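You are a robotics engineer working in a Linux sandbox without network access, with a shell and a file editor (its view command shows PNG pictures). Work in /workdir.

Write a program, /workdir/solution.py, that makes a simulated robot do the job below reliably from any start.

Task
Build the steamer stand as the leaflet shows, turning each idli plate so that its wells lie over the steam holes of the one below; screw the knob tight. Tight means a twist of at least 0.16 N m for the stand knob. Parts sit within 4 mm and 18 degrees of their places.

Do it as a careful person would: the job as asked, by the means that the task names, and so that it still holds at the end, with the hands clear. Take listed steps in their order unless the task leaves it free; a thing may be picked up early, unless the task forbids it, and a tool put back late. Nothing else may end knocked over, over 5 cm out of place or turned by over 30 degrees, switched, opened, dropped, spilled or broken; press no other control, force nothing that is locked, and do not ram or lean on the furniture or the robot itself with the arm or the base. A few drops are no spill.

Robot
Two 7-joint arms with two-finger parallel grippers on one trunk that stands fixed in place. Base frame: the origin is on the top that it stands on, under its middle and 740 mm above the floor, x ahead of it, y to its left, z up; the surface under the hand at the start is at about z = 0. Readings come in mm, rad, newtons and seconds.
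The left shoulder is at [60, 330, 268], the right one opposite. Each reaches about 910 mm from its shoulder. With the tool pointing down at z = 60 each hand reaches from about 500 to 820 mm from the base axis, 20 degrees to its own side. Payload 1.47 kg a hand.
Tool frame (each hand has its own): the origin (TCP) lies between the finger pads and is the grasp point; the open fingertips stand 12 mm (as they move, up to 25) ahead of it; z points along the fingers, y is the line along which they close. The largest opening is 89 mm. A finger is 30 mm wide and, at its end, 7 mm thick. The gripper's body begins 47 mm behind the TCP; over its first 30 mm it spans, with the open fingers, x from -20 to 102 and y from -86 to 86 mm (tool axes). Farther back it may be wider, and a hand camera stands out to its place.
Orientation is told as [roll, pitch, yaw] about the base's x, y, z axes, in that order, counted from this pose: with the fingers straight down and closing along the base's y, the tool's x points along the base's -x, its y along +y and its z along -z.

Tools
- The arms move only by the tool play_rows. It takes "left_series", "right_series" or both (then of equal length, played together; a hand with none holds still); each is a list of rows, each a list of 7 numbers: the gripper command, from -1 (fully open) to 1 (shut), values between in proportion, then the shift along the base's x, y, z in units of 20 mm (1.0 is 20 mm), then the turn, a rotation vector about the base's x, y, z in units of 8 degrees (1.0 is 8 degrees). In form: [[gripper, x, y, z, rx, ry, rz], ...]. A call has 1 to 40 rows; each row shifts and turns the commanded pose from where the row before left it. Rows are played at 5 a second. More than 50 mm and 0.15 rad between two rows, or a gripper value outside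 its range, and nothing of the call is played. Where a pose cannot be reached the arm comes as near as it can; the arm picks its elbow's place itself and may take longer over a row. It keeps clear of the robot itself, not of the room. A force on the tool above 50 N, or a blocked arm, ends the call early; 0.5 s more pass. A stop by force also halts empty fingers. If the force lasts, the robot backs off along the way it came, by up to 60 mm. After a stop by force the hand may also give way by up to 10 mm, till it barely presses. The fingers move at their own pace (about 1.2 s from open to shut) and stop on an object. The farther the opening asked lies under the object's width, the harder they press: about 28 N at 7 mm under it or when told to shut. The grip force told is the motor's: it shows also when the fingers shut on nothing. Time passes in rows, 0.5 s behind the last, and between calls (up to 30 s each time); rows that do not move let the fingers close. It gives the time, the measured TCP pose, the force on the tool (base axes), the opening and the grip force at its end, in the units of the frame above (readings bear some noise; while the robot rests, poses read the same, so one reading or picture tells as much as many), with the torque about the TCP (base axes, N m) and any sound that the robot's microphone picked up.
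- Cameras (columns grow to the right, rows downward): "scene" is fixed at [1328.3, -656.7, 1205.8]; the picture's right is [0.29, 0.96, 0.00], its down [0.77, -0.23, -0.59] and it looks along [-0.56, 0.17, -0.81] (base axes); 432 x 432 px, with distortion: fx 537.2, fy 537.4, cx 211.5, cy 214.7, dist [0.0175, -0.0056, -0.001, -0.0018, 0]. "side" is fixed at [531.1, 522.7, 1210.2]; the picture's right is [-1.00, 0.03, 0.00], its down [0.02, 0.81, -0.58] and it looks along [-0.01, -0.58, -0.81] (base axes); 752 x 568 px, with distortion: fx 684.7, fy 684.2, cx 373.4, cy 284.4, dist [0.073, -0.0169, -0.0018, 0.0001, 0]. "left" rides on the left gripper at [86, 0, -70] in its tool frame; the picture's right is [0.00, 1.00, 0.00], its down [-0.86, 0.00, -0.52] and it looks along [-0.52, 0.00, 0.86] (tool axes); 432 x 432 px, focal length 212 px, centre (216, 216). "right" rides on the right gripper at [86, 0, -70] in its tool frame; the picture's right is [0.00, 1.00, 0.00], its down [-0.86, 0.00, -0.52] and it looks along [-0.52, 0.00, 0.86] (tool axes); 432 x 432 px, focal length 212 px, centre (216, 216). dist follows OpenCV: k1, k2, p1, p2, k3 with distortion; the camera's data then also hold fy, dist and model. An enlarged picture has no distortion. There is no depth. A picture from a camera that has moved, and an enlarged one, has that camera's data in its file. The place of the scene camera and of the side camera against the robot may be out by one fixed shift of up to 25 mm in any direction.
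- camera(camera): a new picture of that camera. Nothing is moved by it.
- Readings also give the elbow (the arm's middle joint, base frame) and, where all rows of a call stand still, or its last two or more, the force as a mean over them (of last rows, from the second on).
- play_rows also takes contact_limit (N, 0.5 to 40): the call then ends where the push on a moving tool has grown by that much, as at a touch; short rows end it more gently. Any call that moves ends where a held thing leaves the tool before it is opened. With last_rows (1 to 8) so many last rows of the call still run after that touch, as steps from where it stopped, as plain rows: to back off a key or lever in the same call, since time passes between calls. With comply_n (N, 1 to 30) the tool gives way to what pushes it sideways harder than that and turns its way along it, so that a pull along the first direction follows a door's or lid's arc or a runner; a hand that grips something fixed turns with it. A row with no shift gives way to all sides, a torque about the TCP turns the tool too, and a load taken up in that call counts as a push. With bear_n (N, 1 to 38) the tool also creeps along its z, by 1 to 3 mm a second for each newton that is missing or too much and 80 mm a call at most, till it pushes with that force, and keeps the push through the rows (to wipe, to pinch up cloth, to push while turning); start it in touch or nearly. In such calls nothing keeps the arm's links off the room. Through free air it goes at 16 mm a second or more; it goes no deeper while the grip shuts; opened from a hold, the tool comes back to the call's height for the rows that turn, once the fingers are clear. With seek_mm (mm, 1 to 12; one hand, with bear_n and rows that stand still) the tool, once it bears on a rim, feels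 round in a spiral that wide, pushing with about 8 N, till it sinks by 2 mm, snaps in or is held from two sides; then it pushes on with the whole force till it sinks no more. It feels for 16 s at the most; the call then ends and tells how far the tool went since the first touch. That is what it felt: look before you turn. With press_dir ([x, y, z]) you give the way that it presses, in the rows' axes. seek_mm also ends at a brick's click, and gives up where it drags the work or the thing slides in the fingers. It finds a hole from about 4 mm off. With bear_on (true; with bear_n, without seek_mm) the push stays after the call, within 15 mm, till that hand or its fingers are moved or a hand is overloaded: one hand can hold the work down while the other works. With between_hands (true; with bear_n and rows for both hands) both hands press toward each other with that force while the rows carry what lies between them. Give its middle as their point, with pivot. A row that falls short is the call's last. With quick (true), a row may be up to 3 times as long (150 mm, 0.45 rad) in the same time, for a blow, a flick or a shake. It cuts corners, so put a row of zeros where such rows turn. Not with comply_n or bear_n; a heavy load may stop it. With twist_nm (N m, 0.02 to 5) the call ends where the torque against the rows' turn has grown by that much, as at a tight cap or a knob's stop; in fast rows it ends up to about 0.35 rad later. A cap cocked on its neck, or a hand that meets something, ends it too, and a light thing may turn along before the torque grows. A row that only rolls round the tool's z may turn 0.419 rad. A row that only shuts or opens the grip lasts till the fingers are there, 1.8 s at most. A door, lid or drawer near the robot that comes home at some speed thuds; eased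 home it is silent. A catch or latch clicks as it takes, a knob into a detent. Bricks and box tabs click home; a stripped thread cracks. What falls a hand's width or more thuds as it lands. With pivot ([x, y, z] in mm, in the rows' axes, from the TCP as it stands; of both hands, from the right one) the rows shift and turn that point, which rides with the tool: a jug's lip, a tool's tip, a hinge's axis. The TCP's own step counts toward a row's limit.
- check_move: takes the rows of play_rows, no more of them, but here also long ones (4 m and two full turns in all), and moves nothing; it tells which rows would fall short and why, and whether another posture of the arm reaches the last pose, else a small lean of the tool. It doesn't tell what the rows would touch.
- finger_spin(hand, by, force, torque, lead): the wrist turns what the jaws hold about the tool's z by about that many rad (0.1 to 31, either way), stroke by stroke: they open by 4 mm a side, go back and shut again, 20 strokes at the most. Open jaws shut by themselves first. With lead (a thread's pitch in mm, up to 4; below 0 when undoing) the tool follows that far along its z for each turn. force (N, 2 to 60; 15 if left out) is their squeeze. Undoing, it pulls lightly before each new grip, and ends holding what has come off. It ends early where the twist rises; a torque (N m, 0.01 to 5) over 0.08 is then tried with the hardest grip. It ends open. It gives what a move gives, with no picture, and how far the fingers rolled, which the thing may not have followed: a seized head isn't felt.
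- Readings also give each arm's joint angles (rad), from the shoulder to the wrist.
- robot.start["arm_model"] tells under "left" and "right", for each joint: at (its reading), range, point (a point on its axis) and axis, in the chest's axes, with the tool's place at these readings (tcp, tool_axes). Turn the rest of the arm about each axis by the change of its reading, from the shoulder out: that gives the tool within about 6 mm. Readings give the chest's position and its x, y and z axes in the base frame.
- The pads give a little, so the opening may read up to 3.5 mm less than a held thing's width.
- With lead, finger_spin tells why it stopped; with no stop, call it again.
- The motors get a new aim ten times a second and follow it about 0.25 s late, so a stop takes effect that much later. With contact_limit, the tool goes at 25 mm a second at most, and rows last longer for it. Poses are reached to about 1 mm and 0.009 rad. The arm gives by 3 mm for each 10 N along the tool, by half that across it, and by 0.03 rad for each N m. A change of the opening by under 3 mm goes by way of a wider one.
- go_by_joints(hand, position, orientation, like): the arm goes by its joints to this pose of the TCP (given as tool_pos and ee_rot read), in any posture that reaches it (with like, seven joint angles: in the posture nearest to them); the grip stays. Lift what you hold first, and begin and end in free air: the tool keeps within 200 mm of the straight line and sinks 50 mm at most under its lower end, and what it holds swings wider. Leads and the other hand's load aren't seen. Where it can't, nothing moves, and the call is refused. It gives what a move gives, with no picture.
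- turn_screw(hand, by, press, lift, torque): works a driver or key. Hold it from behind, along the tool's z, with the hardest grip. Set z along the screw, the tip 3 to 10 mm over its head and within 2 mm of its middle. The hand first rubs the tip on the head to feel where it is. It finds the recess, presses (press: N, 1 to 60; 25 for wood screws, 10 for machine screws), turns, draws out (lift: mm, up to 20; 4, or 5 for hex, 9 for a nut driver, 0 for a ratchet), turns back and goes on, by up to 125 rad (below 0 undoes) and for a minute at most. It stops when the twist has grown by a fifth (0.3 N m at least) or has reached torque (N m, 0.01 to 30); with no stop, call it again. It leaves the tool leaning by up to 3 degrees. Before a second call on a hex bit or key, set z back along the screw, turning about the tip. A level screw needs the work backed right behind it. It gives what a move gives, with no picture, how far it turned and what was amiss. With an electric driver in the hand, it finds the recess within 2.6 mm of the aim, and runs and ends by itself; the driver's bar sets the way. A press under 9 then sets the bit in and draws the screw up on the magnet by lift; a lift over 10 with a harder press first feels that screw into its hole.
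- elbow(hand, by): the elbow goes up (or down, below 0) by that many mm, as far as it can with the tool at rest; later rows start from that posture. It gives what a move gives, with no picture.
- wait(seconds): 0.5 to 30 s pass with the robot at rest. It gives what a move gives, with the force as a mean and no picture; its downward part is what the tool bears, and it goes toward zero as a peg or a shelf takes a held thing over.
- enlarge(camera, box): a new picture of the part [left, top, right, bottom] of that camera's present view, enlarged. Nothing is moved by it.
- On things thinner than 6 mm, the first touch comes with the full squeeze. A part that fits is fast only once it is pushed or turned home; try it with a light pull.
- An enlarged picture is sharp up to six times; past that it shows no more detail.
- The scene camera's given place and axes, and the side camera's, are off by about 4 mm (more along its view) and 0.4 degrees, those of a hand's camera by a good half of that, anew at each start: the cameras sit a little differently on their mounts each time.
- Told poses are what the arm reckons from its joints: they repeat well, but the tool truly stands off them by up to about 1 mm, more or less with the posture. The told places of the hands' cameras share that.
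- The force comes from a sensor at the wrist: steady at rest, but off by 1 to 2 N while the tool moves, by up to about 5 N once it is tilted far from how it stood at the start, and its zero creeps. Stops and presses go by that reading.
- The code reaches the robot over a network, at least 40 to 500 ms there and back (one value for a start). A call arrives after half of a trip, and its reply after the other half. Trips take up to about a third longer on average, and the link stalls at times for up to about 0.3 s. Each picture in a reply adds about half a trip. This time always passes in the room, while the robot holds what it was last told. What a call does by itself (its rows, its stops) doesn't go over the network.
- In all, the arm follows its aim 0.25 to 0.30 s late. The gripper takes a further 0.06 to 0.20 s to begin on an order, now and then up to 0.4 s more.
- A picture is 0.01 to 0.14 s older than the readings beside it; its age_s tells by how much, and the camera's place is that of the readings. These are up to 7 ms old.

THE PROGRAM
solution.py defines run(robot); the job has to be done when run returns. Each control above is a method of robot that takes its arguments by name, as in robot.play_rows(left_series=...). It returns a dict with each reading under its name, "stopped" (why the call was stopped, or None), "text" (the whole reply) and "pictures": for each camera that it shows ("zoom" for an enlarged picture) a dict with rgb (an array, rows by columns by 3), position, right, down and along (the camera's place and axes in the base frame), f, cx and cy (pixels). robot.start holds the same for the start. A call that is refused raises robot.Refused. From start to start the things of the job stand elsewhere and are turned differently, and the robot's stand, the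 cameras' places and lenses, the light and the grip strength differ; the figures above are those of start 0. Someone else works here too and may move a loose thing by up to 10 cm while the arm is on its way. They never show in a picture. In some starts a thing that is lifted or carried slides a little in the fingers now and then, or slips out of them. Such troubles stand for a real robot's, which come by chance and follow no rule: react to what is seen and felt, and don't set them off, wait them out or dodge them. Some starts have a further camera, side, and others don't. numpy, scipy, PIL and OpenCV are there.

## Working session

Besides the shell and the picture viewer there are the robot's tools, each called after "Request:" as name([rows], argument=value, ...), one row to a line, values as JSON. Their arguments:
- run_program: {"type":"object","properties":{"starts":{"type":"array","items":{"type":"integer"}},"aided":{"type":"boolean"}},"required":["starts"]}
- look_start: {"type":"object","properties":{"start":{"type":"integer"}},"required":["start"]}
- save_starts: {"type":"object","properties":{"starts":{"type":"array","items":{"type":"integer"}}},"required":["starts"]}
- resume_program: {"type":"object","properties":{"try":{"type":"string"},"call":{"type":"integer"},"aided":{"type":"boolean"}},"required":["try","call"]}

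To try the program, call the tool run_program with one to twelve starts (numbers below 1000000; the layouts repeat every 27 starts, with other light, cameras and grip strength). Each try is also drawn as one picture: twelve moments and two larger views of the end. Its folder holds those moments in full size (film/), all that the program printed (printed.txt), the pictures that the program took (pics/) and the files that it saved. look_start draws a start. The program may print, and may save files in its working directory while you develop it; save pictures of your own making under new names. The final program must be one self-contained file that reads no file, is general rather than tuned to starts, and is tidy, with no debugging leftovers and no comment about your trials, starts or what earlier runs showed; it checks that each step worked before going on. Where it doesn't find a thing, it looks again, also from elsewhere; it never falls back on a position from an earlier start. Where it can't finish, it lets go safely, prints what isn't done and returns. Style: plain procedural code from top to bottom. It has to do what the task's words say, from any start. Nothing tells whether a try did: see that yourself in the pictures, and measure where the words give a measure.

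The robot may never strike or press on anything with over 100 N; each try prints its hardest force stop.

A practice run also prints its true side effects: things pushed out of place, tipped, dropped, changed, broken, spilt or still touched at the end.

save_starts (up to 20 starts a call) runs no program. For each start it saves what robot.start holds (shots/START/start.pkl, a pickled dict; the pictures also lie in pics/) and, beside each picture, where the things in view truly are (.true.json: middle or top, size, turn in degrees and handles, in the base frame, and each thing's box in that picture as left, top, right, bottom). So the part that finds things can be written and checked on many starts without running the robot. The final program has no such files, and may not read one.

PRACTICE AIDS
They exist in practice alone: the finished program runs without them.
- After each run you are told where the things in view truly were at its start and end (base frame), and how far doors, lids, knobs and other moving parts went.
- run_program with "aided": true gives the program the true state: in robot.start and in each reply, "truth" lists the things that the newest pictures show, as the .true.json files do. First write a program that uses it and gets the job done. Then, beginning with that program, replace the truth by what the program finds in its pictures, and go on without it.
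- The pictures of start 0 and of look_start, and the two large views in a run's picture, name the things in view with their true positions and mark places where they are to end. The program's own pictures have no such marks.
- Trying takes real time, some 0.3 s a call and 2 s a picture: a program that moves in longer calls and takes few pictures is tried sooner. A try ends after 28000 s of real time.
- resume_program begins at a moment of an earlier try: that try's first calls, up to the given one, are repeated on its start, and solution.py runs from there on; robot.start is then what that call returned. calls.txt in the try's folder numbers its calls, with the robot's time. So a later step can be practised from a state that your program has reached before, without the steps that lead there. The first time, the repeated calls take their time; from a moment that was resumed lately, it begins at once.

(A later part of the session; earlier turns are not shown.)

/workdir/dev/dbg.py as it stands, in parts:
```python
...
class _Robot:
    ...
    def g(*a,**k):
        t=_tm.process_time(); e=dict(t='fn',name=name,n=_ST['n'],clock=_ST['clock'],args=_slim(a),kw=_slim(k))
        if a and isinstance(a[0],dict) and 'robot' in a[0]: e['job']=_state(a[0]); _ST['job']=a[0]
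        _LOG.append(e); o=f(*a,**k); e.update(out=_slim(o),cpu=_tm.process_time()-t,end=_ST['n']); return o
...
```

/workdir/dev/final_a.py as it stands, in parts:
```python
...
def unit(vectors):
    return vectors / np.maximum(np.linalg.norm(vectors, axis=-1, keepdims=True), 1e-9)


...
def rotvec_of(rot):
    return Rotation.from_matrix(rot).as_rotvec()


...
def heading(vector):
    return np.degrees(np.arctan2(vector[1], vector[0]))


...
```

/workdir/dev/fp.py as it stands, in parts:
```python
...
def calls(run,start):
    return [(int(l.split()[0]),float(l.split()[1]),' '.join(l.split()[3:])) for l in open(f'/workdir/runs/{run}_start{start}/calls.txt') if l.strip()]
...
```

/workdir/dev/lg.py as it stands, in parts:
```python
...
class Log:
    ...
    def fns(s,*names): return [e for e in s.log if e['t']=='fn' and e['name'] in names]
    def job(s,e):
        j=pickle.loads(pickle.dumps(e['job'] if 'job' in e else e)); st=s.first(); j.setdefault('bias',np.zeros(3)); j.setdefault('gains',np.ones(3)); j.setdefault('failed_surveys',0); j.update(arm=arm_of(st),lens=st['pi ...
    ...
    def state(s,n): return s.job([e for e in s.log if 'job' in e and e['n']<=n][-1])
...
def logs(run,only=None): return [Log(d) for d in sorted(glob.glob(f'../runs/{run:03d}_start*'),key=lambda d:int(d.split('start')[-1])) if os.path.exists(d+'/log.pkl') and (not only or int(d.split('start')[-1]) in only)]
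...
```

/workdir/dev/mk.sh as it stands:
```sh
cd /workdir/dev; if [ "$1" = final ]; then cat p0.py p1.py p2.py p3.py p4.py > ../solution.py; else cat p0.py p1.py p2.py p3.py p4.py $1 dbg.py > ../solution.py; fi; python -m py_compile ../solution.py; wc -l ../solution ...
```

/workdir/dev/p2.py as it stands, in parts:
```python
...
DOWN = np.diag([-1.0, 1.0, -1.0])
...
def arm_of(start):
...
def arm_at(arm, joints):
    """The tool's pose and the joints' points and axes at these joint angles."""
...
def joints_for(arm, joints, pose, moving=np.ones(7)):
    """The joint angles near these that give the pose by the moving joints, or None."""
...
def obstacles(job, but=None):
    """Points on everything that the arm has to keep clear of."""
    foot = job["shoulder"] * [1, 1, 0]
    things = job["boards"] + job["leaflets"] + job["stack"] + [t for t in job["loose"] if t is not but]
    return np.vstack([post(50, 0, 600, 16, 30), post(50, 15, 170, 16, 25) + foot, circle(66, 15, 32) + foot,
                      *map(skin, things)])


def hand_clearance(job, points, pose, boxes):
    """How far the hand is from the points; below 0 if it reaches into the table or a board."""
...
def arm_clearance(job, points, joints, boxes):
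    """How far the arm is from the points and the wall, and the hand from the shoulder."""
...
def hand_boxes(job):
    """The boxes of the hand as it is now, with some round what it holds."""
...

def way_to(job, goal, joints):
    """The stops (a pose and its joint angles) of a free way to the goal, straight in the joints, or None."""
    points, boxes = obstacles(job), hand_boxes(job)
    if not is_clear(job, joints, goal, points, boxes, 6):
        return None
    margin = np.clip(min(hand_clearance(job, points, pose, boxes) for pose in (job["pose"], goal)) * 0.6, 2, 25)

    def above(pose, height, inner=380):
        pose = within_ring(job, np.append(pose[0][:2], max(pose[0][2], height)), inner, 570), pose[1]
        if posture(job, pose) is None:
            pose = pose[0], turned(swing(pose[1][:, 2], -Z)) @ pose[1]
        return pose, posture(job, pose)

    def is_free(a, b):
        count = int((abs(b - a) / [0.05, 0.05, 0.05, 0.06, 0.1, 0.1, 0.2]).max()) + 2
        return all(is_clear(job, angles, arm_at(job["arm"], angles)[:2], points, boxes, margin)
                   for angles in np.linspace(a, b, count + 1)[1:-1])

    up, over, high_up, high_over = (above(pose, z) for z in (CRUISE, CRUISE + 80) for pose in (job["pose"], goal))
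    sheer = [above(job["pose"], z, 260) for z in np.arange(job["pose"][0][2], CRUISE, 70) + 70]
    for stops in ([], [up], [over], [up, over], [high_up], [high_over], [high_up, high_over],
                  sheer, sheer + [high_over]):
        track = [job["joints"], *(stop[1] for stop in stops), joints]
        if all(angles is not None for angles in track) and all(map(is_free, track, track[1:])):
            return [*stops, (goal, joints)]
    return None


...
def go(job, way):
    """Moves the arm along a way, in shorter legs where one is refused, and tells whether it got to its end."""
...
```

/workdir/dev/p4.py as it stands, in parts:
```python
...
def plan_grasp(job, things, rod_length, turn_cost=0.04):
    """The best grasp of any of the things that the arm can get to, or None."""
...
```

```bash
cd /workdir/dev && python - <<'EOF'
from lg import *
np.set_printoptions(suppress=True,precision=2,linewidth=200)
L=logs(27,[191])[0]
for n in range(121,130):
    e=L.calls[n]; o=e['out']
    if 'right_tool_pos' in o: print(n,e['name'],o['clock'],o['right_tool_pos'],o['right_ee_rot'],o['right_joint angles'],o['right_force'],o['right_ft_torque'],o['right_elbow'],o['right_opening'])
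e=[e for e in L.fns('plan_grasp') if e['n']==124][-1]; job=L.job(e); g=e['out']
for p,j in g['way']: print('way',p[0],j)
print('stack',[(t['kind'],t['pos']) for t in job['stack']],'leaflet',job['leaflets'][0]['pos'],heading(job['leaflets'][0]['rot'][:,0]),job['shoulder'])
job['opening']=g['opening']; pts=obstacles(job); bx=hand_boxes(job)
a=job['joints']; b=g['way'][0][1]
for s in np.linspace(0,1,11):
    q=a+(b-a)*s; p=arm_at(job['arm'],q); print(round(s,1),p[0],p[1][:,2],round(hand_clearance(job,pts,p[:2],bx),1),round(arm_clearance(job,pts,q,bx),1))
q=np.array(L.calls[126]['out']['right_joint angles']); print((q-a)/(b-a)); p=arm_at(job['arm'],q); print(p[0],hand_clearance(job,pts,p[:2],bx),arm_clearance(job,pts,q,bx))
print(job['arm']['limits'].T)
EOF
```

```text
121 play_rows 194.3 [463.4, -263.6, 278.2] [0.138, 0.012, -1.672] [0.103, -0.339, 0.065, 2.272, -0.003, 1.072, -1.3] [0.1, 0.1, -0.2] [-0.03, 0.01, -0.01] [12.1, -331.8, 562.1] 16.0
122 go_by_joints 195.8 [530.4, -244.5, 295.3] [0.0, -0.309, -1.448] [0.147, 0.033, 0.182, 1.824, -0.316, 1.361, -1.288] [-0.3, -0.1, 0.7] [0.02, -0.05, 0.03] [120.0, -311.9, 558.9] 16.0
125 play_rows 198.7 [529.5, -244.1, 295.1] [-0.004, -0.314, -1.447] [0.148, 0.035, 0.182, 1.822, -0.319, 1.365, -1.285] [-0.2, -0.2, 0.1] [0.04, -0.04, 0.03] [119.9, -311.1, 559.0] 30.8
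126 go_by_joints 201.7 [513.0, -338.3, 216.6] [0.126, -0.869, -0.302] [0.323, -0.321, -0.483, 2.587, -1.977, 0.101, -1.169] [-0.1, -0.1, -0.7] [-0.03, -0.06, 0.0] [21.9, -367.9, 561.1] 38.0
127 play_rows 203.5 [513.5, -339.6, 218.1] [0.103, -0.879, -0.283] [0.321, -0.325, -0.476, 2.588, -1.984, 0.113, -1.175] [-0.1, 0.0, 0.2] [-0.01, 0.03, -0.01] [21.0, -368.0, 560.9] 88.8
128 go_by_joints 207.1 [504.6, -263.7, 351.3] [0.002, 0.244, 2.358] [0.265, -0.209, -0.012, 1.955, -0.223, 1.278, 1.091] [0.4, -0.3, 0.1] [0.04, 0.06, 0.0] [51.0, -333.0, 566.0] 88.8
way [ 422.51 -352.45  138.7 ] [ 0.33 -0.38 -0.7   2.76 -2.27 -0.03 -1.28]
stack [('stand', array([ 532.98, -270.45,   -0.07])), ('pan', array([ 531.91, -271.4 ,   13.95])), ('short', array([ 532.01, -270.5 ,   37.4 ])), ('pan', array([ 532.3 , -271.2 ,   50.57]))] leaflet [ 338.06 -467.13    0.  ] 52.88298445865117 [  60.17 -329.89  267.9 ]
0.0 [ 530.15 -243.62  295.38] [ 0.04 -0.3  -0.95] inf 57.7
0.1 [ 555.88 -302.58  299.37] [ 0.17 -0.43 -0.89] 61.7 57.7
0.2 [ 573.79 -351.87  305.97] [ 0.28 -0.53 -0.8 ] 83.5 57.7
0.3 [ 584.54 -389.55  310.31] [ 0.39 -0.59 -0.71] inf 57.7
0.4 [ 588.43 -415.05  308.44] [ 0.48 -0.6  -0.63] inf 57.7
0.5 [ 585.14 -428.69  297.78] [ 0.57 -0.58 -0.58] inf 57.7
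0.6 [ 573.7  -431.24  277.47] [ 0.64 -0.52 -0.57] 70.2 57.7
0.7 [ 552.79 -423.66  248.41] [ 0.69 -0.42 -0.59] inf 57.7
0.8 [ 521.07 -407.04  213.07] [ 0.72 -0.3  -0.63] 119.6 57.7
0.9 [ 477.66 -382.7   175.09] [ 0.7  -0.16 -0.7 ] 87.0 57.7
1.0 [ 422.51 -352.45  138.71] [ 0.64 -0.   -0.77] 100.2 57.7
[ 0.95  0.87  0.75  0.81  0.85  0.91 10.32]
[ 513.28 -337.84  217.05] 22.240674075433272 57.694927376730604
[[-2.95 -1.92 -2.95  0.75 -2.95 -1.56 -2.95]
 [ 2.95  1.96  2.95  3.06  2.95  3.01  2.95]]
```

```bash
cd /workdir/dev && python - <<'EOF'
from lg import *
np.set_printoptions(suppress=True,precision=2,linewidth=200)
L=logs(27,[191])[0]
print(L.calls[126]['out']['text'][-330:])
job=L.state(125); a=np.array(L.calls[125]['out']['right_joint angles']); q=np.array(L.calls[126]['out']['right_joint angles'])
for s in (0.7,0.75,0.8,0.85,0.9): p=arm_at(job['arm'],a+(q-a)/s); print(s,a+(q-a)/s,p[0],p[1][:,2])
R=[]
for run in (23,27):
  for L in logs(run):
    prev=None
    for n,e in L.calls.items():
        o=e['out']
        if e['name']=='go_by_joints' and o:
            like=np.array(e['kw']['like']); R.append((L.name,n,abs(like-o['right_joint angles']).max(),like[2],abs(like-prev)[4],abs(like-prev)[5],like[5],o['clock']-t))
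        if 'right_joint angles' in o: prev=np.array(o['right_joint angles']); t=o['clock']
A=np.array([r[2:] for r in R]); print(len(A),'dev',np.percentile(A[:,0],[50,90,99,100]),'swivel share',np.mean(abs(A[:,1])>0.1),'dj5',np.percentile(A[:,2],[50,90,99,100]),'j6',np.percentile(A[:,4],[0,1,5,50]))
for r in sorted(R,key=lambda r:-r[2])[:8]: print(r[:2],np.array(r[2:]))
print()
for r in sorted(R,key=lambda r:-r[4])[:8]: print(r[:2],np.array(r[2:]))
EOF
```

```text
]
right_elbow: [21.9, -367.9, 561.1]
chest position: [0.1, 0.1, 267.9]
chest axes: [[1.0, -0.0001, 0.0], [0.0001, 1.0, 0.0], [0.0, 0.0, 1.0]]
stops so far: 1, the hardest at 74 N
stopped (right hand): the force on the tool passed its limit at 74 N (the readings are from after the stop); the commanded pose is now the measured one
0.7 [ 0.4  -0.47 -0.77  2.91 -2.69 -0.44 -1.12] [ 267.23 -255.2   106.09] [ 0.31  0.41 -0.86]
0.75 [ 0.38 -0.44 -0.7   2.84 -2.53 -0.32 -1.13] [ 332.76 -270.26  122.86] [ 0.47  0.31 -0.83]
0.8 [ 0.37 -0.41 -0.65  2.78 -2.39 -0.21 -1.14] [ 386.12 -286.08  142.37] [ 0.58  0.21 -0.79]
0.85 [ 0.35 -0.38 -0.6   2.72 -2.27 -0.12 -1.15] [ 429.12 -301.22  162.57] [ 0.65  0.12 -0.75]
0.9 [ 0.34 -0.36 -0.56  2.67 -2.16 -0.04 -1.16] [ 463.59 -315.01  182.17] [ 0.71  0.04 -0.71]
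1784 dev [0.02 0.09 0.21 1.01] swivel share 0.00952914798206278 dj5 [0.09 0.36 1.44 2.07] j6 [-0.03  0.6   0.87  1.28]
('188', 315) [1.01 0.   0.02 0.14 1.23 0.8 ]
('209', 224) [0.63 0.   0.58 0.46 0.89 2.6 ]
('191', 185) [0.37 0.   0.31 0.46 0.9  2.2 ]
('198', 220) [0.32 0.   0.34 0.47 0.88 2.3 ]
('208', 169) [0.31 0.   0.7  0.4  1.75 3.1 ]
('191', 126) [ 0.29 -0.7   1.95  1.4  -0.03  3.  ]
('201', 317) [0.28 0.   0.33 0.14 1.35 1.5 ]
('201', 295) [0.27 0.   0.31 0.01 1.36 2.2 ]

('168', 338) [0.01 0.   2.07 0.24 1.42 3.4 ]
('201', 383) [0.04 0.   1.96 0.93 1.78 3.6 ]
('191', 126) [ 0.29 -0.7   1.95  1.4  -0.03  3.  ]
('164', 169) [ 0.02 -0.7   1.94  1.39 -0.03  3.1 ]
('162', 71) [0.04 0.7  1.92 0.8  0.54 4.2 ]
('164', 380) [0.   0.   1.92 0.18 1.36 3.  ]
('164', 328) [0.01 0.   1.91 0.87 1.76 3.5 ]
('163', 132) [ 0.04  0.    1.85  1.38 -0.02  3.  ]
```

```bash
cd /workdir && cat > solution.py <<'EOF'
def run(robot):
    r = robot.go_by_joints(**{'hand': 'right', 'position': [422.5092480186806, -352.45377845388333, 138.7021003911461], 'like': [0.3313525324726304, -0.37574057963806506, -0.7, 2.7621191057337353, -2.2713133617441215, -0.03013367448901107, -1.2764706241535677], 'orientation': [-2.524354896707238e-29, -0.6981317007977316, -2.3294767532126223e-13]})
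    print(r["clock"], r["stopped"], r["right_tool_pos"], r["right_opening"], r["right_joint angles"])
EOF
```

```text
(no output)
```

Request:
resume_program(try="027_start191", call=125)

```text
start 191: the program ran to its end; ended at 202 s after 1 calls; force stops 1, the hardest at 74 N; side effects: none; picture: runs/028_start191/film.png
truly, at the start (base frame, mm): steamer stand middle [535.0, -268.0, 107.0], turned 66.0 degrees; dhokla pan middle [871.0, -468.0, 23.0], turned 132.0 degrees; short spacer middle [626.0, -172.0, 7.0], turned 178.0 degrees; dhokla pan middle [723.0, -652.0, 23.0], turned -173.0 degrees; long spacer middle [433.0, -351.0, 13.0], turned -80.0 degrees; idli plate middle [627.0, -443.0, 24.0], turned -39.0 degrees; long spacer middle [734.0, -390.0, 25.0], turned 37.0 degrees; idli plate middle [361.0, -180.0, 24.0], turned 134.0 degrees; long spacer middle [586.0, -127.0, 13.0], turned -95.0 degrees; idli plate middle [143.0, -112.0, 22.0], turned -45.0 degrees; long spacer middle [562.0, -32.0, 8.0], turned -44.0 degrees; idli plate middle [267.0, 23.0, 24.0], turned 42.0 degrees; short spacer middle [239.0, -228.0, 7.0], turned -131.0 degrees; stand knob middle [471.0, -411.0, 13.0], turned -89.0 degrees; plate board middle [343.0, -88.0, 6.0], turned 135.0 degrees; steamer stand leaflet middle [282.0, -540.0, 133.0], turned 143.0 degrees
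truly, at the end (base frame, mm): steamer stand middle [530.0, -271.0, 107.0], turned 66.0 degrees; dhokla pan middle [531.0, -271.0, 61.0], turned 133.0 degrees; short spacer middle [531.0, -271.0, 43.0], turned -174.0 degrees; dhokla pan middle [530.0, -271.0, 25.0], turned -171.0 degrees; long spacer middle [433.0, -351.0, 13.0], turned -80.0 degrees; idli plate middle [627.0, -443.0, 24.0], turned -39.0 degrees; long spacer middle [734.0, -390.0, 25.0], turned 37.0 degrees; idli plate middle [361.0, -180.0, 24.0], turned 134.0 degrees; long spacer middle [586.0, -127.0, 13.0], turned -95.0 degrees; idli plate middle [143.0, -112.0, 22.0], turned -45.0 degrees; long spacer middle [562.0, -32.0, 8.0], turned -44.0 degrees; idli plate middle [267.0, 23.0, 24.0], turned 42.0 degrees; short spacer middle [239.0, -228.0, 7.0], turned -131.0 degrees; stand knob middle [471.0, -411.0, 13.0], turned -89.0 degrees; pan board middle [718.0, -463.0, 6.0], turned 135.0 degrees; steamer stand leaflet middle [282.0, -540.0, 133.0], turned 143.0 degrees
201.7 stopped (right hand): the force on the tool passed its limit at 74 N (the readings are from after the stop); the commanded pose is now the measured one [513.0, -338.3, 216.8] 38.0 [0.323, -0.321, -0.483, 2.587, -1.977, 0.101, -1.169]
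```

View /workdir/runs/028_start191/film.png

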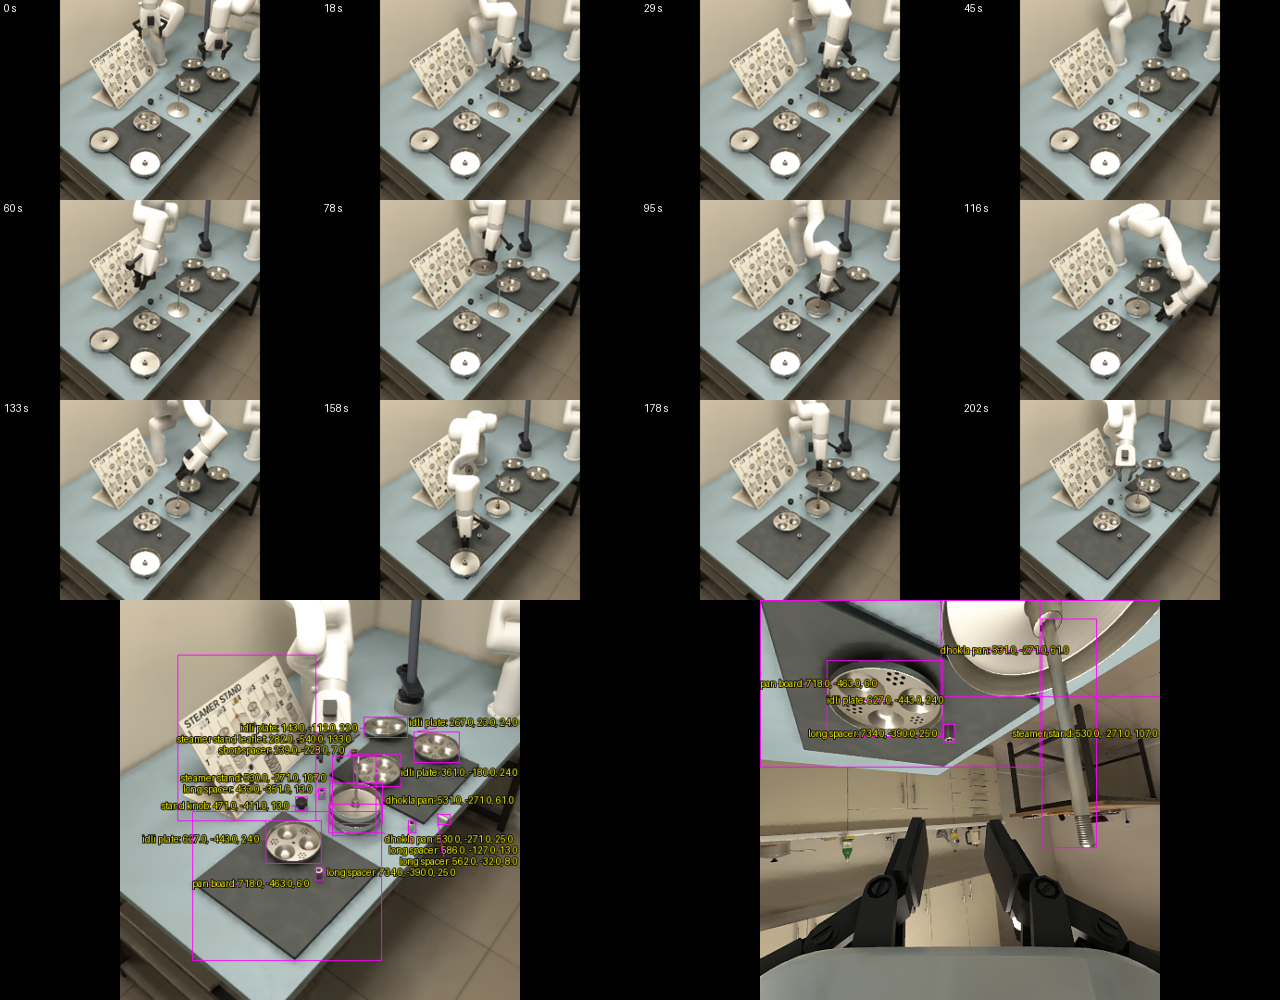

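```bash
cd /workdir && sh dev/mk.sh final; ls runs/028_start191/film; cd dev; python - <<'EOF'
from lg import *
np.set_printoptions(suppress=True,precision=2,linewidth=200)
for run,st,n in ((23,164,169),(23,163,132),(27,191,126)):
    L=logs(run,[st])[0]; job=L.state(n)
    k=max(k for k in L.calls if k<n and 'right_joint angles' in L.calls[k]['out']); o=L.calls[k]['out']; a=np.array(o['right_joint angles']); b=np.array(L.calls[n]['kw']['like'])
    P=np.array([arm_at(job['arm'],q)[0] for q in np.linspace(a,b,41)]); d=unit(P[-1]-P[0])
    print(st,o['right_tool_pos'],a,'->',L.calls[n]['out']['right_tool_pos'],L.calls[n]['out']['right_joint angles'],b,'perp',np.linalg.norm(np.cross(P-P[0],d),axis=1).max(),'param',np.linalg.norm(P-np.linspace(P[0],P[-1],41),axis=1).max(),job['stack'][0]['pos'])
for run in (19,20,21,23,27):
  for L in logs(run):
    for n,e in L.calls.items():
        if e['name']=='go_by_joints' and not e['out']:
            job=L.state(n); k=max(k for k in L.calls if k<n and 'right_joint angles' in L.calls[k]['out']); a=np.array(L.calls[k]['out']['right_joint angles']); b=np.array(e['kw']['like'])
            P=np.array([arm_at(job['arm'],q)[0] for q in np.linspace(a,b,41)]); d=unit(P[-1]-P[0])
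            print('refused',L.name,n,'perp',np.linalg.norm(np.cross(P-P[0],d),axis=1).max(),'sink',min(P[0,2],P[-1,2])-P[:,2].min())
EOF
```

```text
1554 ../solution.py
00_0s.png
01_18s.png
02_29s.png
03_45s.png
04_60s.png
05_78s.png
06_95s.png
07_116s.png
08_133s.png
09_158s.png
10_178s.png
11_202s.png
164 [532.5, -243.1, 294.6] [ 0.24  0.04  0.09  1.81 -0.32  1.36 -1.29] -> [423.4, -351.5, 138.9] [0.349, -0.377, -0.716, 2.761, -2.26, -0.028, -1.286] [ 0.34 -0.37 -0.7   2.76 -2.27 -0.03 -1.28] perp 181.19005903128883 param 186.8808092184402 [ 536.19 -269.86   -0.12]
163 [522.2, -330.8, 295.2] [ 0.13 -0.02  0.02  1.89 -0.31  1.35 -1.29] -> [430.3, -479.0, 141.5] [-0.524, -0.227, -0.035, 2.66, -2.142, -0.023, -1.033] [-0.55 -0.22  0.    2.66 -2.16 -0.02 -1.01] perp 160.8367224145315 param 160.88841254226068 [ 520.75 -357.15   -0.04]
191 [529.5, -244.1, 295.1] [ 0.15  0.04  0.18  1.82 -0.32  1.36 -1.28] -> [513.0, -338.3, 216.6] [0.323, -0.321, -0.483, 2.587, -1.977, 0.101, -1.169] [ 0.33 -0.38 -0.7   2.76 -2.27 -0.03 -1.28] perp 182.60205540800274 param 188.48765547629986 [ 532.98 -270.45   -0.07]
refused 165 192 perp 75.54753837568462 sink 0.0
refused 165 193 perp 16.391973476251255 sink 0.0
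refused 163 140 perp 67.06714259174524 sink 0.0
refused 166 303 perp 62.140960472104275 sink 53.45945126820817
```

```bash
cd /workdir/dev; cat > t50.py <<'EOF'
from lg import *
np.set_printoptions(suppress=True,precision=2,linewidth=200)
L=logs(27,[191])[0]; job=L.state(126); job['opening']=31
a=np.array(L.calls[125]['out']['right_joint angles']); kw=L.calls[126]['kw']; b=np.array(kw['like'])
goal=(np.array(kw['position']),Rotation.from_euler('xyz',kw['orientation']).as_matrix()@DOWN)
q=np.array(L.calls[126]['out']['right_joint angles']); stop=arm_at(job['arm'],q)
pts=obstacles(job); bx=hand_boxes(job)
def null(j):
    pos,rot,P,A=arm_at(job['arm'],j); J=np.vstack([np.cross(A,pos-P).T/1000,0.3*A.T]); return np.linalg.svd(J)[2][-1]
for sign in (1,-1):
    j=b.copy(); d=null(j)*sign
    for k in range(12):
        S_=np.linspace(0,1,101); F=[arm_at(job['arm'],a+(j-a)*s) for s in S_]
        ang=[np.degrees(np.linalg.norm(rotvec_of(f[1]@stop[1].T))) for f in F]; i=int(np.argmin(ang))
        cl=[hand_clearance(job,pts,f[:2],bx) for f in F]
        print(j,'ang %.1f s %.2f'%(ang[i],S_[i]),F[i][0]-stop[0],'clear %.0f at %.2f'%(min(cl),S_[np.argmin(cl)]))
        for _ in range(4):
            n=null(j); d=n*np.sign(n@d); j=joints_for(job['arm'],j+0.05*d,goal)
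EOF
python t50.py
```

```text
[ 0.33 -0.38 -0.7   2.76 -2.27 -0.03 -1.28] ang 7.4 s 0.88 [-25.9  -50.39 -34.34] clear 58 at 0.08
[ 0.29 -0.35 -0.64  2.74 -2.38 -0.05 -1.13] ang 6.2 s 0.88 [-21.7  -43.87 -31.63] clear 55 at 0.56
[ 0.27 -0.34 -0.58  2.71 -2.49 -0.06 -0.98] ang 5.0 s 0.87 [-12.77 -38.38 -24.68] clear 48 at 0.58
[ 0.24 -0.33 -0.52  2.69 -2.61 -0.07 -0.83] ang 4.0 s 0.87 [ -9.52 -30.12 -22.29] clear 39 at 0.82
[ 0.22 -0.32 -0.46  2.68 -2.72 -0.08 -0.68] ang 3.5 s 0.87 [ -7.17 -21.13 -20.43] clear 28 at 0.82
[ 0.2  -0.31 -0.41  2.66 -2.83 -0.09 -0.53] ang 3.5 s 0.87 [ -5.59 -11.98 -19.26] clear 17 at 0.82
[ 0.19 -0.3  -0.35  2.65 -2.95 -0.09 -0.37] ang 4.2 s 0.87 [ -5.14  -2.49 -18.95] clear 9 at 0.82
[ 0.17 -0.3  -0.29  2.65 -3.06 -0.09 -0.22] ang 5.1 s 0.88 [-11.62   5.98 -24.36] clear 7 at 0.82
[ 0.15 -0.3  -0.24  2.65 -3.18 -0.09 -0.07] ang 6.3 s 0.88 [-12.82  14.48 -25.47] clear 8 at 0.82
[ 0.13 -0.3  -0.18  2.65 -3.29 -0.09  0.08] ang 7.5 s 0.88 [-15.05  22.55 -27.48] clear 1 at 0.82
[ 0.1  -0.3  -0.11  2.66 -3.4  -0.09  0.23] ang 8.6 s 0.89 [-23.72  27.26 -34.62] clear 0 at 0.81
[ 0.08 -0.3  -0.05  2.67 -3.51 -0.08  0.38] ang 9.7 s 0.89 [-27.12  33.36 -37.63] clear 0 at 0.82
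[ 0.33 -0.38 -0.7   2.76 -2.27 -0.03 -1.28] ang 7.4 s 0.88 [-25.9  -50.39 -34.34] clear 58 at 0.08
[ 0.38 -0.4  -0.77  2.79 -2.17 -0.   -1.42] ang 8.6 s 0.88 [-30.57 -56.29 -37.18] clear 57 at 0.08
[ 0.43 -0.44 -0.84  2.82 -2.07  0.03 -1.55] ang 9.7 s 0.89 [-39.61 -58.19 -43.2 ] clear 57 at 0.08
[ 0.5  -0.49 -0.92  2.84 -1.98  0.09 -1.67] ang 10.6 s 0.90 [-48.06 -58.98 -48.2 ] clear 58 at 0.09
[ 0.58 -0.57 -1.01  2.87 -1.92  0.16 -1.78] ang 11.3 s 0.90 [-52.22 -63.37 -48.77] clear 61 at 0.09
[ 0.66 -0.66 -1.09  2.89 -1.88  0.26 -1.87] ang 11.9 s 0.91 [-59.42 -63.27 -52.06] clear 67 at 0.10
[ 0.73 -0.77 -1.16  2.9  -1.86  0.36 -1.94] ang 12.3 s 0.91 [-63.12 -67.84 -51.78] clear 75 at 0.11
[ 0.78 -0.89 -1.22  2.92 -1.85  0.48 -2.  ] ang 12.6 s 0.92 [-69.13 -66.88 -55.05] clear 89 at 0.13
[ 0.83 -1.02 -1.27  2.93 -1.85  0.61 -2.06] ang 12.9 s 0.93 [-74.41 -64.85 -58.78] clear 98 at 0.94
[ 0.87 -1.16 -1.31  2.94 -1.87  0.73 -2.11] ang 13.2 s 0.93 [-77.36 -68.76 -59.73] clear 92 at 0.90
[ 0.9  -1.29 -1.35  2.95 -1.89  0.86 -2.15] ang 13.5 s 0.93 [-80.36 -72.48 -61.39] clear 78 at 0.76
[ 0.92 -1.43 -1.38  2.96 -1.91  0.99 -2.2 ] ang 13.8 s 0.94 [-84.   -67.71 -66.48] clear 63 at 0.75
```

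```bash
cd /workdir/dev; cat > t51.py <<'EOF'
from lg import *
np.set_printoptions(suppress=True,precision=2,linewidth=200)
for st,n in ((209,224),(191,185),(198,220),(208,169),(201,317)):
    L=logs(27,[st])[0]; k=max(k for k in L.calls if k<n and 'right_joint angles' in L.calls[k]['out'])
    print(st,n,np.array(L.calls[k]['out']['right_joint angles']),'like',np.array(L.calls[n]['kw']['like']),'got',np.array(L.calls[n]['out']['right_joint angles']))
L=logs(27,[191])[0]; job=L.state(126)
a=np.array(L.calls[125]['out']['right_joint angles']); b=np.array(L.calls[126]['kw']['like']); K=[]
def kw(j):
    p,r=arm_at(job['arm'],j)[:2]; return dict(hand='right',position=p.round(2).tolist(),like=j.round(4).tolist(),orientation=Rotation.from_matrix(r@DOWN).as_euler('xyz').round(4).tolist())
e=np.eye(7)[0]; pts=obstacles(job); bx=hand_boxes(job)
for d in (0.75,0.8,0.85):
    K+=[kw(a+d*e),kw(b+d*e)]; print(d,min(min(hand_clearance(job,pts,arm_at(job['arm'],q+d*e)[:2],bx),arm_clearance(job,pts,q+d*e,bx)) for q in np.linspace(a,b,40)))
open('../solution.py','w').write(f'''def run(robot):
    for k in {K!r}:
        r = robot.go_by_joints(**k)
        print(r["clock"], r["stopped"], r["right_tool_pos"], r["right_opening"], [round(x - y, 2) for x, y in zip(r["right_joint angles"], k["like"])])
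''')
EOF
python t51.py
```

```text
209 224 [-0.27 -0.05 -0.02  1.92  0.31  1.35  1.28] like [ 0.99  0.    0.    2.24 -0.27  0.89  2.84] got [ 0.36  0.    0.63  2.24 -0.28  0.89  2.85]
191 185 [ 0.04  0.02 -0.12  1.84  0.32  1.36  1.28] like [0.92 0.03 0.   2.22 0.   0.9  2.38] got [ 0.55  0.04  0.37  2.21 -0.01  0.91  2.4 ]
198 220 [ 0.33 -0.12 -0.03  2.   -0.32  1.35 -1.26] like [ 0.97  0.01  0.    2.25  0.02  0.88 -0.72] got [ 0.65  0.01  0.32  2.24  0.02  0.88 -0.72]
208 169 [ 0.18 -0.13  0.02  2.   -0.31  1.35 -1.26] like [-0.53  0.03  0.    1.77  0.39  1.75  0.77] got [-0.22  0.03 -0.31  1.76  0.39  1.75  0.77]
201 317 [ 0.06 -0.08 -0.14  1.99 -0.01  1.22  1.88] like [-0.31 -0.03  0.    1.9   0.31  1.35  1.28] got [-0.03 -0.04 -0.27  1.91  0.3   1.34  1.29]
0.75 57.694927376730476
0.8 57.69492737673049
0.85 57.59127186235001
```

Request:
resume_program(try="027_start191", call=125)

```text
start 191: the program crashed; ended at 206 s after 3 calls; force stops 0; side effects: none; picture: runs/029_start191/film.png
truly, at the start (base frame, mm): steamer stand middle [535.0, -268.0, 107.0], turned 66.0 degrees; dhokla pan middle [871.0, -468.0, 23.0], turned 132.0 degrees; short spacer middle [626.0, -172.0, 7.0], turned 178.0 degrees; dhokla pan middle [723.0, -652.0, 23.0], turned -173.0 degrees; long spacer middle [433.0, -351.0, 13.0], turned -80.0 degrees; idli plate middle [627.0, -443.0, 24.0], turned -39.0 degrees; long spacer middle [734.0, -390.0, 25.0], turned 37.0 degrees; idli plate middle [361.0, -180.0, 24.0], turned 134.0 degrees; long spacer middle [586.0, -127.0, 13.0], turned -95.0 degrees; idli plate middle [143.0, -112.0, 22.0], turned -45.0 degrees; long spacer middle [562.0, -32.0, 8.0], turned -44.0 degrees; idli plate middle [267.0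, 23.0, 24.0], turned 42.0 degrees; short spacer middle [239.0, -228.0, 7.0], turned -131.0 degrees; stand knob middle [471.0, -411.0, 13.0], turned -89.0 degrees; plate board middle [343.0, -88.0, 6.0], turned 135.0 degrees; steamer stand leaflet middle [282.0, -540.0, 133.0], turned 143.0 degrees
truly, at the end (base frame, mm): steamer stand middle [533.0, -270.0, 107.0], turned 66.0 degrees; dhokla pan middle [533.0, -269.0, 61.0], turned 132.0 degrees; dhokla pan middle [533.0, -270.0, 25.0], turned -172.0 degrees; long spacer middle [433.0, -351.0, 13.0], turned -80.0 degrees; idli plate middle [627.0, -443.0, 24.0], turned -39.0 degrees; long spacer middle [734.0, -390.0, 25.0], turned 37.0 degrees; idli plate middle [361.0, -180.0, 24.0], turned 134.0 degrees; long spacer middle [586.0, -127.0, 13.0], turned -95.0 degrees; idli plate middle [143.0, -112.0, 22.0], turned -45.0 degrees; long spacer middle [562.0, -32.0, 8.0], turned -44.0 degrees; idli plate middle [267.0, 23.0, 24.0], turned 42.0 degrees; short spacer middle [239.0, -228.0, 7.0], turned -131.0 degrees; stand knob middle [471.0, -411.0, 13.0], turned -89.0 degrees; plate board middle [343.0, -88.0, 6.0], turned 135.0 degrees; steamer stand leaflet middle [282.0, -540.0, 133.0], turned 143.0 degrees
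201.3 None [346.6, 52.0, 295.5] 30.8 [-0.37, 0.01, 0.37, -0.01, -0.02, 0.01, 0.01]
205.3 None [341.6, -99.5, 138.6] 30.8 [0.01, 0.0, -0.01, -0.0, -0.0, 0.0, 0.0]
Traceback (most recent call last):
  File "solution.py", line 3, in run
    r = robot.go_by_joints(**k)
Refused: it found no way there; nothing moved
```

```bash
cd /workdir && sh dev/mk.sh final; cd dev; cat > t52.py <<'EOF'
from lg import *
import pickle
np.set_printoptions(suppress=True,precision=2,linewidth=200)
R=[]
for run in (19,20,21,23,27):
  for L in logs(run):
    arm=arm_of(L.start); planned={e['n'] for e in L.log if e['t']=='fn' and e['name'] in('travel','plan_grasp','plan_threading','set_down')}
    w=[L.calls[n]['out']['clock']-L.calls[n-1]['out']['clock']-0.5 for n in L.calls if L.calls[n]['name']=='wait']
    if not w: continue
    for n,e in L.calls.items():
        o=e['out']
        if e['name']!='go_by_joints' or not o: continue
        k=max(k for k in range(max(1,n-25),n) if 'right_joint angles' in L.calls[k]['out']); p=L.calls[k]['out']
        a,b=np.array(p['right_joint angles']),np.array(o['right_joint angles'])
        F=[arm_at(arm,q) for q in np.linspace(a,b,21)]; P=np.array([f[0] for f in F])
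        R.append((L.name,n,k==n-1 and k not in planned and not o['stopped'],o['clock']-p['clock']-w[0],abs(b-a).max(),np.linalg.norm(np.diff(P,axis=0),axis=1).sum(),sum(np.linalg.norm(rotvec_of(f[1]@g[1].T)) for f,g in zip(F,F[1:])),np.linalg.norm(P-np.linspace(P[0],P[-1],21),axis=1).max(),*abs(b-a)))
pickle.dump(R,open('/tmp/go.pkl','wb'))
A=np.array([r[3:] for r in R]); print(len(A),'bulge',np.percentile(A[:,4],[50,75,90,95,99,100]))
R=[r for r in R if r[2]]; A=np.array([r[3:] for r in R])
f=lambda x:x[0]+np.maximum(np.maximum(A[:,1]*x[1],A[:,2]*x[2]/1000),A[:,3]*x[3])-A[:,0]
x=min((least_squares(f,x0,loss='cauchy',f_scale=0.15) for x0 in([.5,1,3,1],[.5,1.3,4,.5],[.5,.5,4,1.3])),key=lambda r:r.cost).x; res=-f(x); print(len(A),x,np.percentile(res,[0,1,10,50,90,99,100]))
for i in np.argsort(-res)[:10]: print(R[i][:2],round(res[i],2),A[i])
EOF
timeout 570 python t52.py
```

```text
1554 ../solution.py
3484 bulge [ 10.62  26.5   57.25  89.93 104.76 187.97]
1090 [0.27 1.11 1.86 0.63] [-0.29 -0.2  -0.1   0.    0.68  0.89  1.39]
('112', 303) 1.39 [  3.4    1.57 205.4    1.99  37.76   0.82   0.78   0.04   1.51   1.57   0.44   1.51]
('176', 143) 1.0 [  1.6    0.22 176.93   0.12  10.05   0.22   0.14   0.17   0.22   0.12   0.19   0.22]
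('129', 326) 1.0 [  1.8    0.48 237.7    0.68  18.08   0.48   0.28   0.03   0.14   0.01   0.13   0.17]
('167', 260) 0.95 [  1.6    0.34 186.81   0.13  10.03   0.34   0.03   0.03   0.09   0.12   0.1    0.24]
('129', 162) 0.93 [  1.7    0.45 271.84   0.33  19.11   0.37   0.05   0.04   0.33   0.31   0.45   0.31]
('176', 186) 0.91 [  1.9    0.65 199.41   0.24  15.97   0.14   0.65   0.02   0.42   0.06   0.01   0.11]
('203', 155) 0.91 [  2.3    1.01 485.65   0.13  67.58   1.01   0.13   0.1    0.01   0.03   0.16   0.98]
('166', 356) 0.9 [  1.6    0.38 175.1    0.32   9.98   0.38   0.15   0.02   0.     0.02   0.14   0.07]
('114', 311) 0.9 [  2.3    1.02 299.71   0.67  17.65   0.14   0.52   0.01   1.02   0.04   0.26   0.67]
('154', 145) 0.9 [  1.5    0.3  161.99   0.12   8.13   0.3    0.1    0.05   0.07   0.09   0.14   0.18]
```

```bash
cd /workdir/dev && python - <<'EOF'
def sub(fn, pairs):
    s = open(fn).read()
    for a, b in pairs:
        assert s.count(a) == 1, (fn, a, s.count(a))
        s = s.replace(a, b)
    open(fn, 'w').write(s)
sub('p2.py', [("""def way_to(job, goal, joints):
""",'''def short_legs(job, start, stop):
    """The stop, with more stops before it if the swing there is wide, so that the arm keeps to the checked path."""
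    first, midway, last = (arm_at(job["arm"], joints)[0] for joints in np.linspace(start, stop[1], 3))
    bulge = np.linalg.norm(midway - (first + last) / 2)
    count = int(max(np.sqrt(bulge / 45), abs(stop[1] - start)[4] / 0.6)) + 1
    between = np.linspace(start, stop[1], count + 1)[1:-1]
    return [*((arm_at(job["arm"], joints)[:2], joints) for joints in between), stop]


def way_to(job, goal, joints):
'''),
("""            return [*stops, (goal, joints)]
""","""            return [leg for start, stop in zip(track, [*stops, (goal, joints)]) for leg in short_legs(job, start, stop)]
""")])
EOF
cat > t53.py <<'EOF'
from lg import *
np.set_printoptions(suppress=True,precision=2,linewidth=200)
L=logs(27,[191])[0]; e=[e for e in L.fns('plan_grasp') if e['n']==124][-1]; job=L.job(e)
g=plan_grasp(job,[t for t in job['loose'] if t['kind']=='long'],e['args'][2])
for p,j in g['way']: print(p[0],j)
EOF
python t53.py; cd ..; sh dev/mk.sh; awk 'length>120{print FNR}' dev/p?.py
```

```text
[ 580.03 -372.22  308.7 ] [ 0.19 -0.07 -0.04  2.06 -0.8   1.01 -1.29]
[ 585.14 -428.69  297.78] [ 0.24 -0.17 -0.26  2.29 -1.29  0.67 -1.28]
[ 538.35 -416.41  231.32] [ 0.29 -0.27 -0.48  2.53 -1.78  0.32 -1.28]
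[ 422.51 -352.45  138.7 ] [ 0.33 -0.38 -0.7   2.76 -2.27 -0.03 -1.28]
1605 ../solution.py
```

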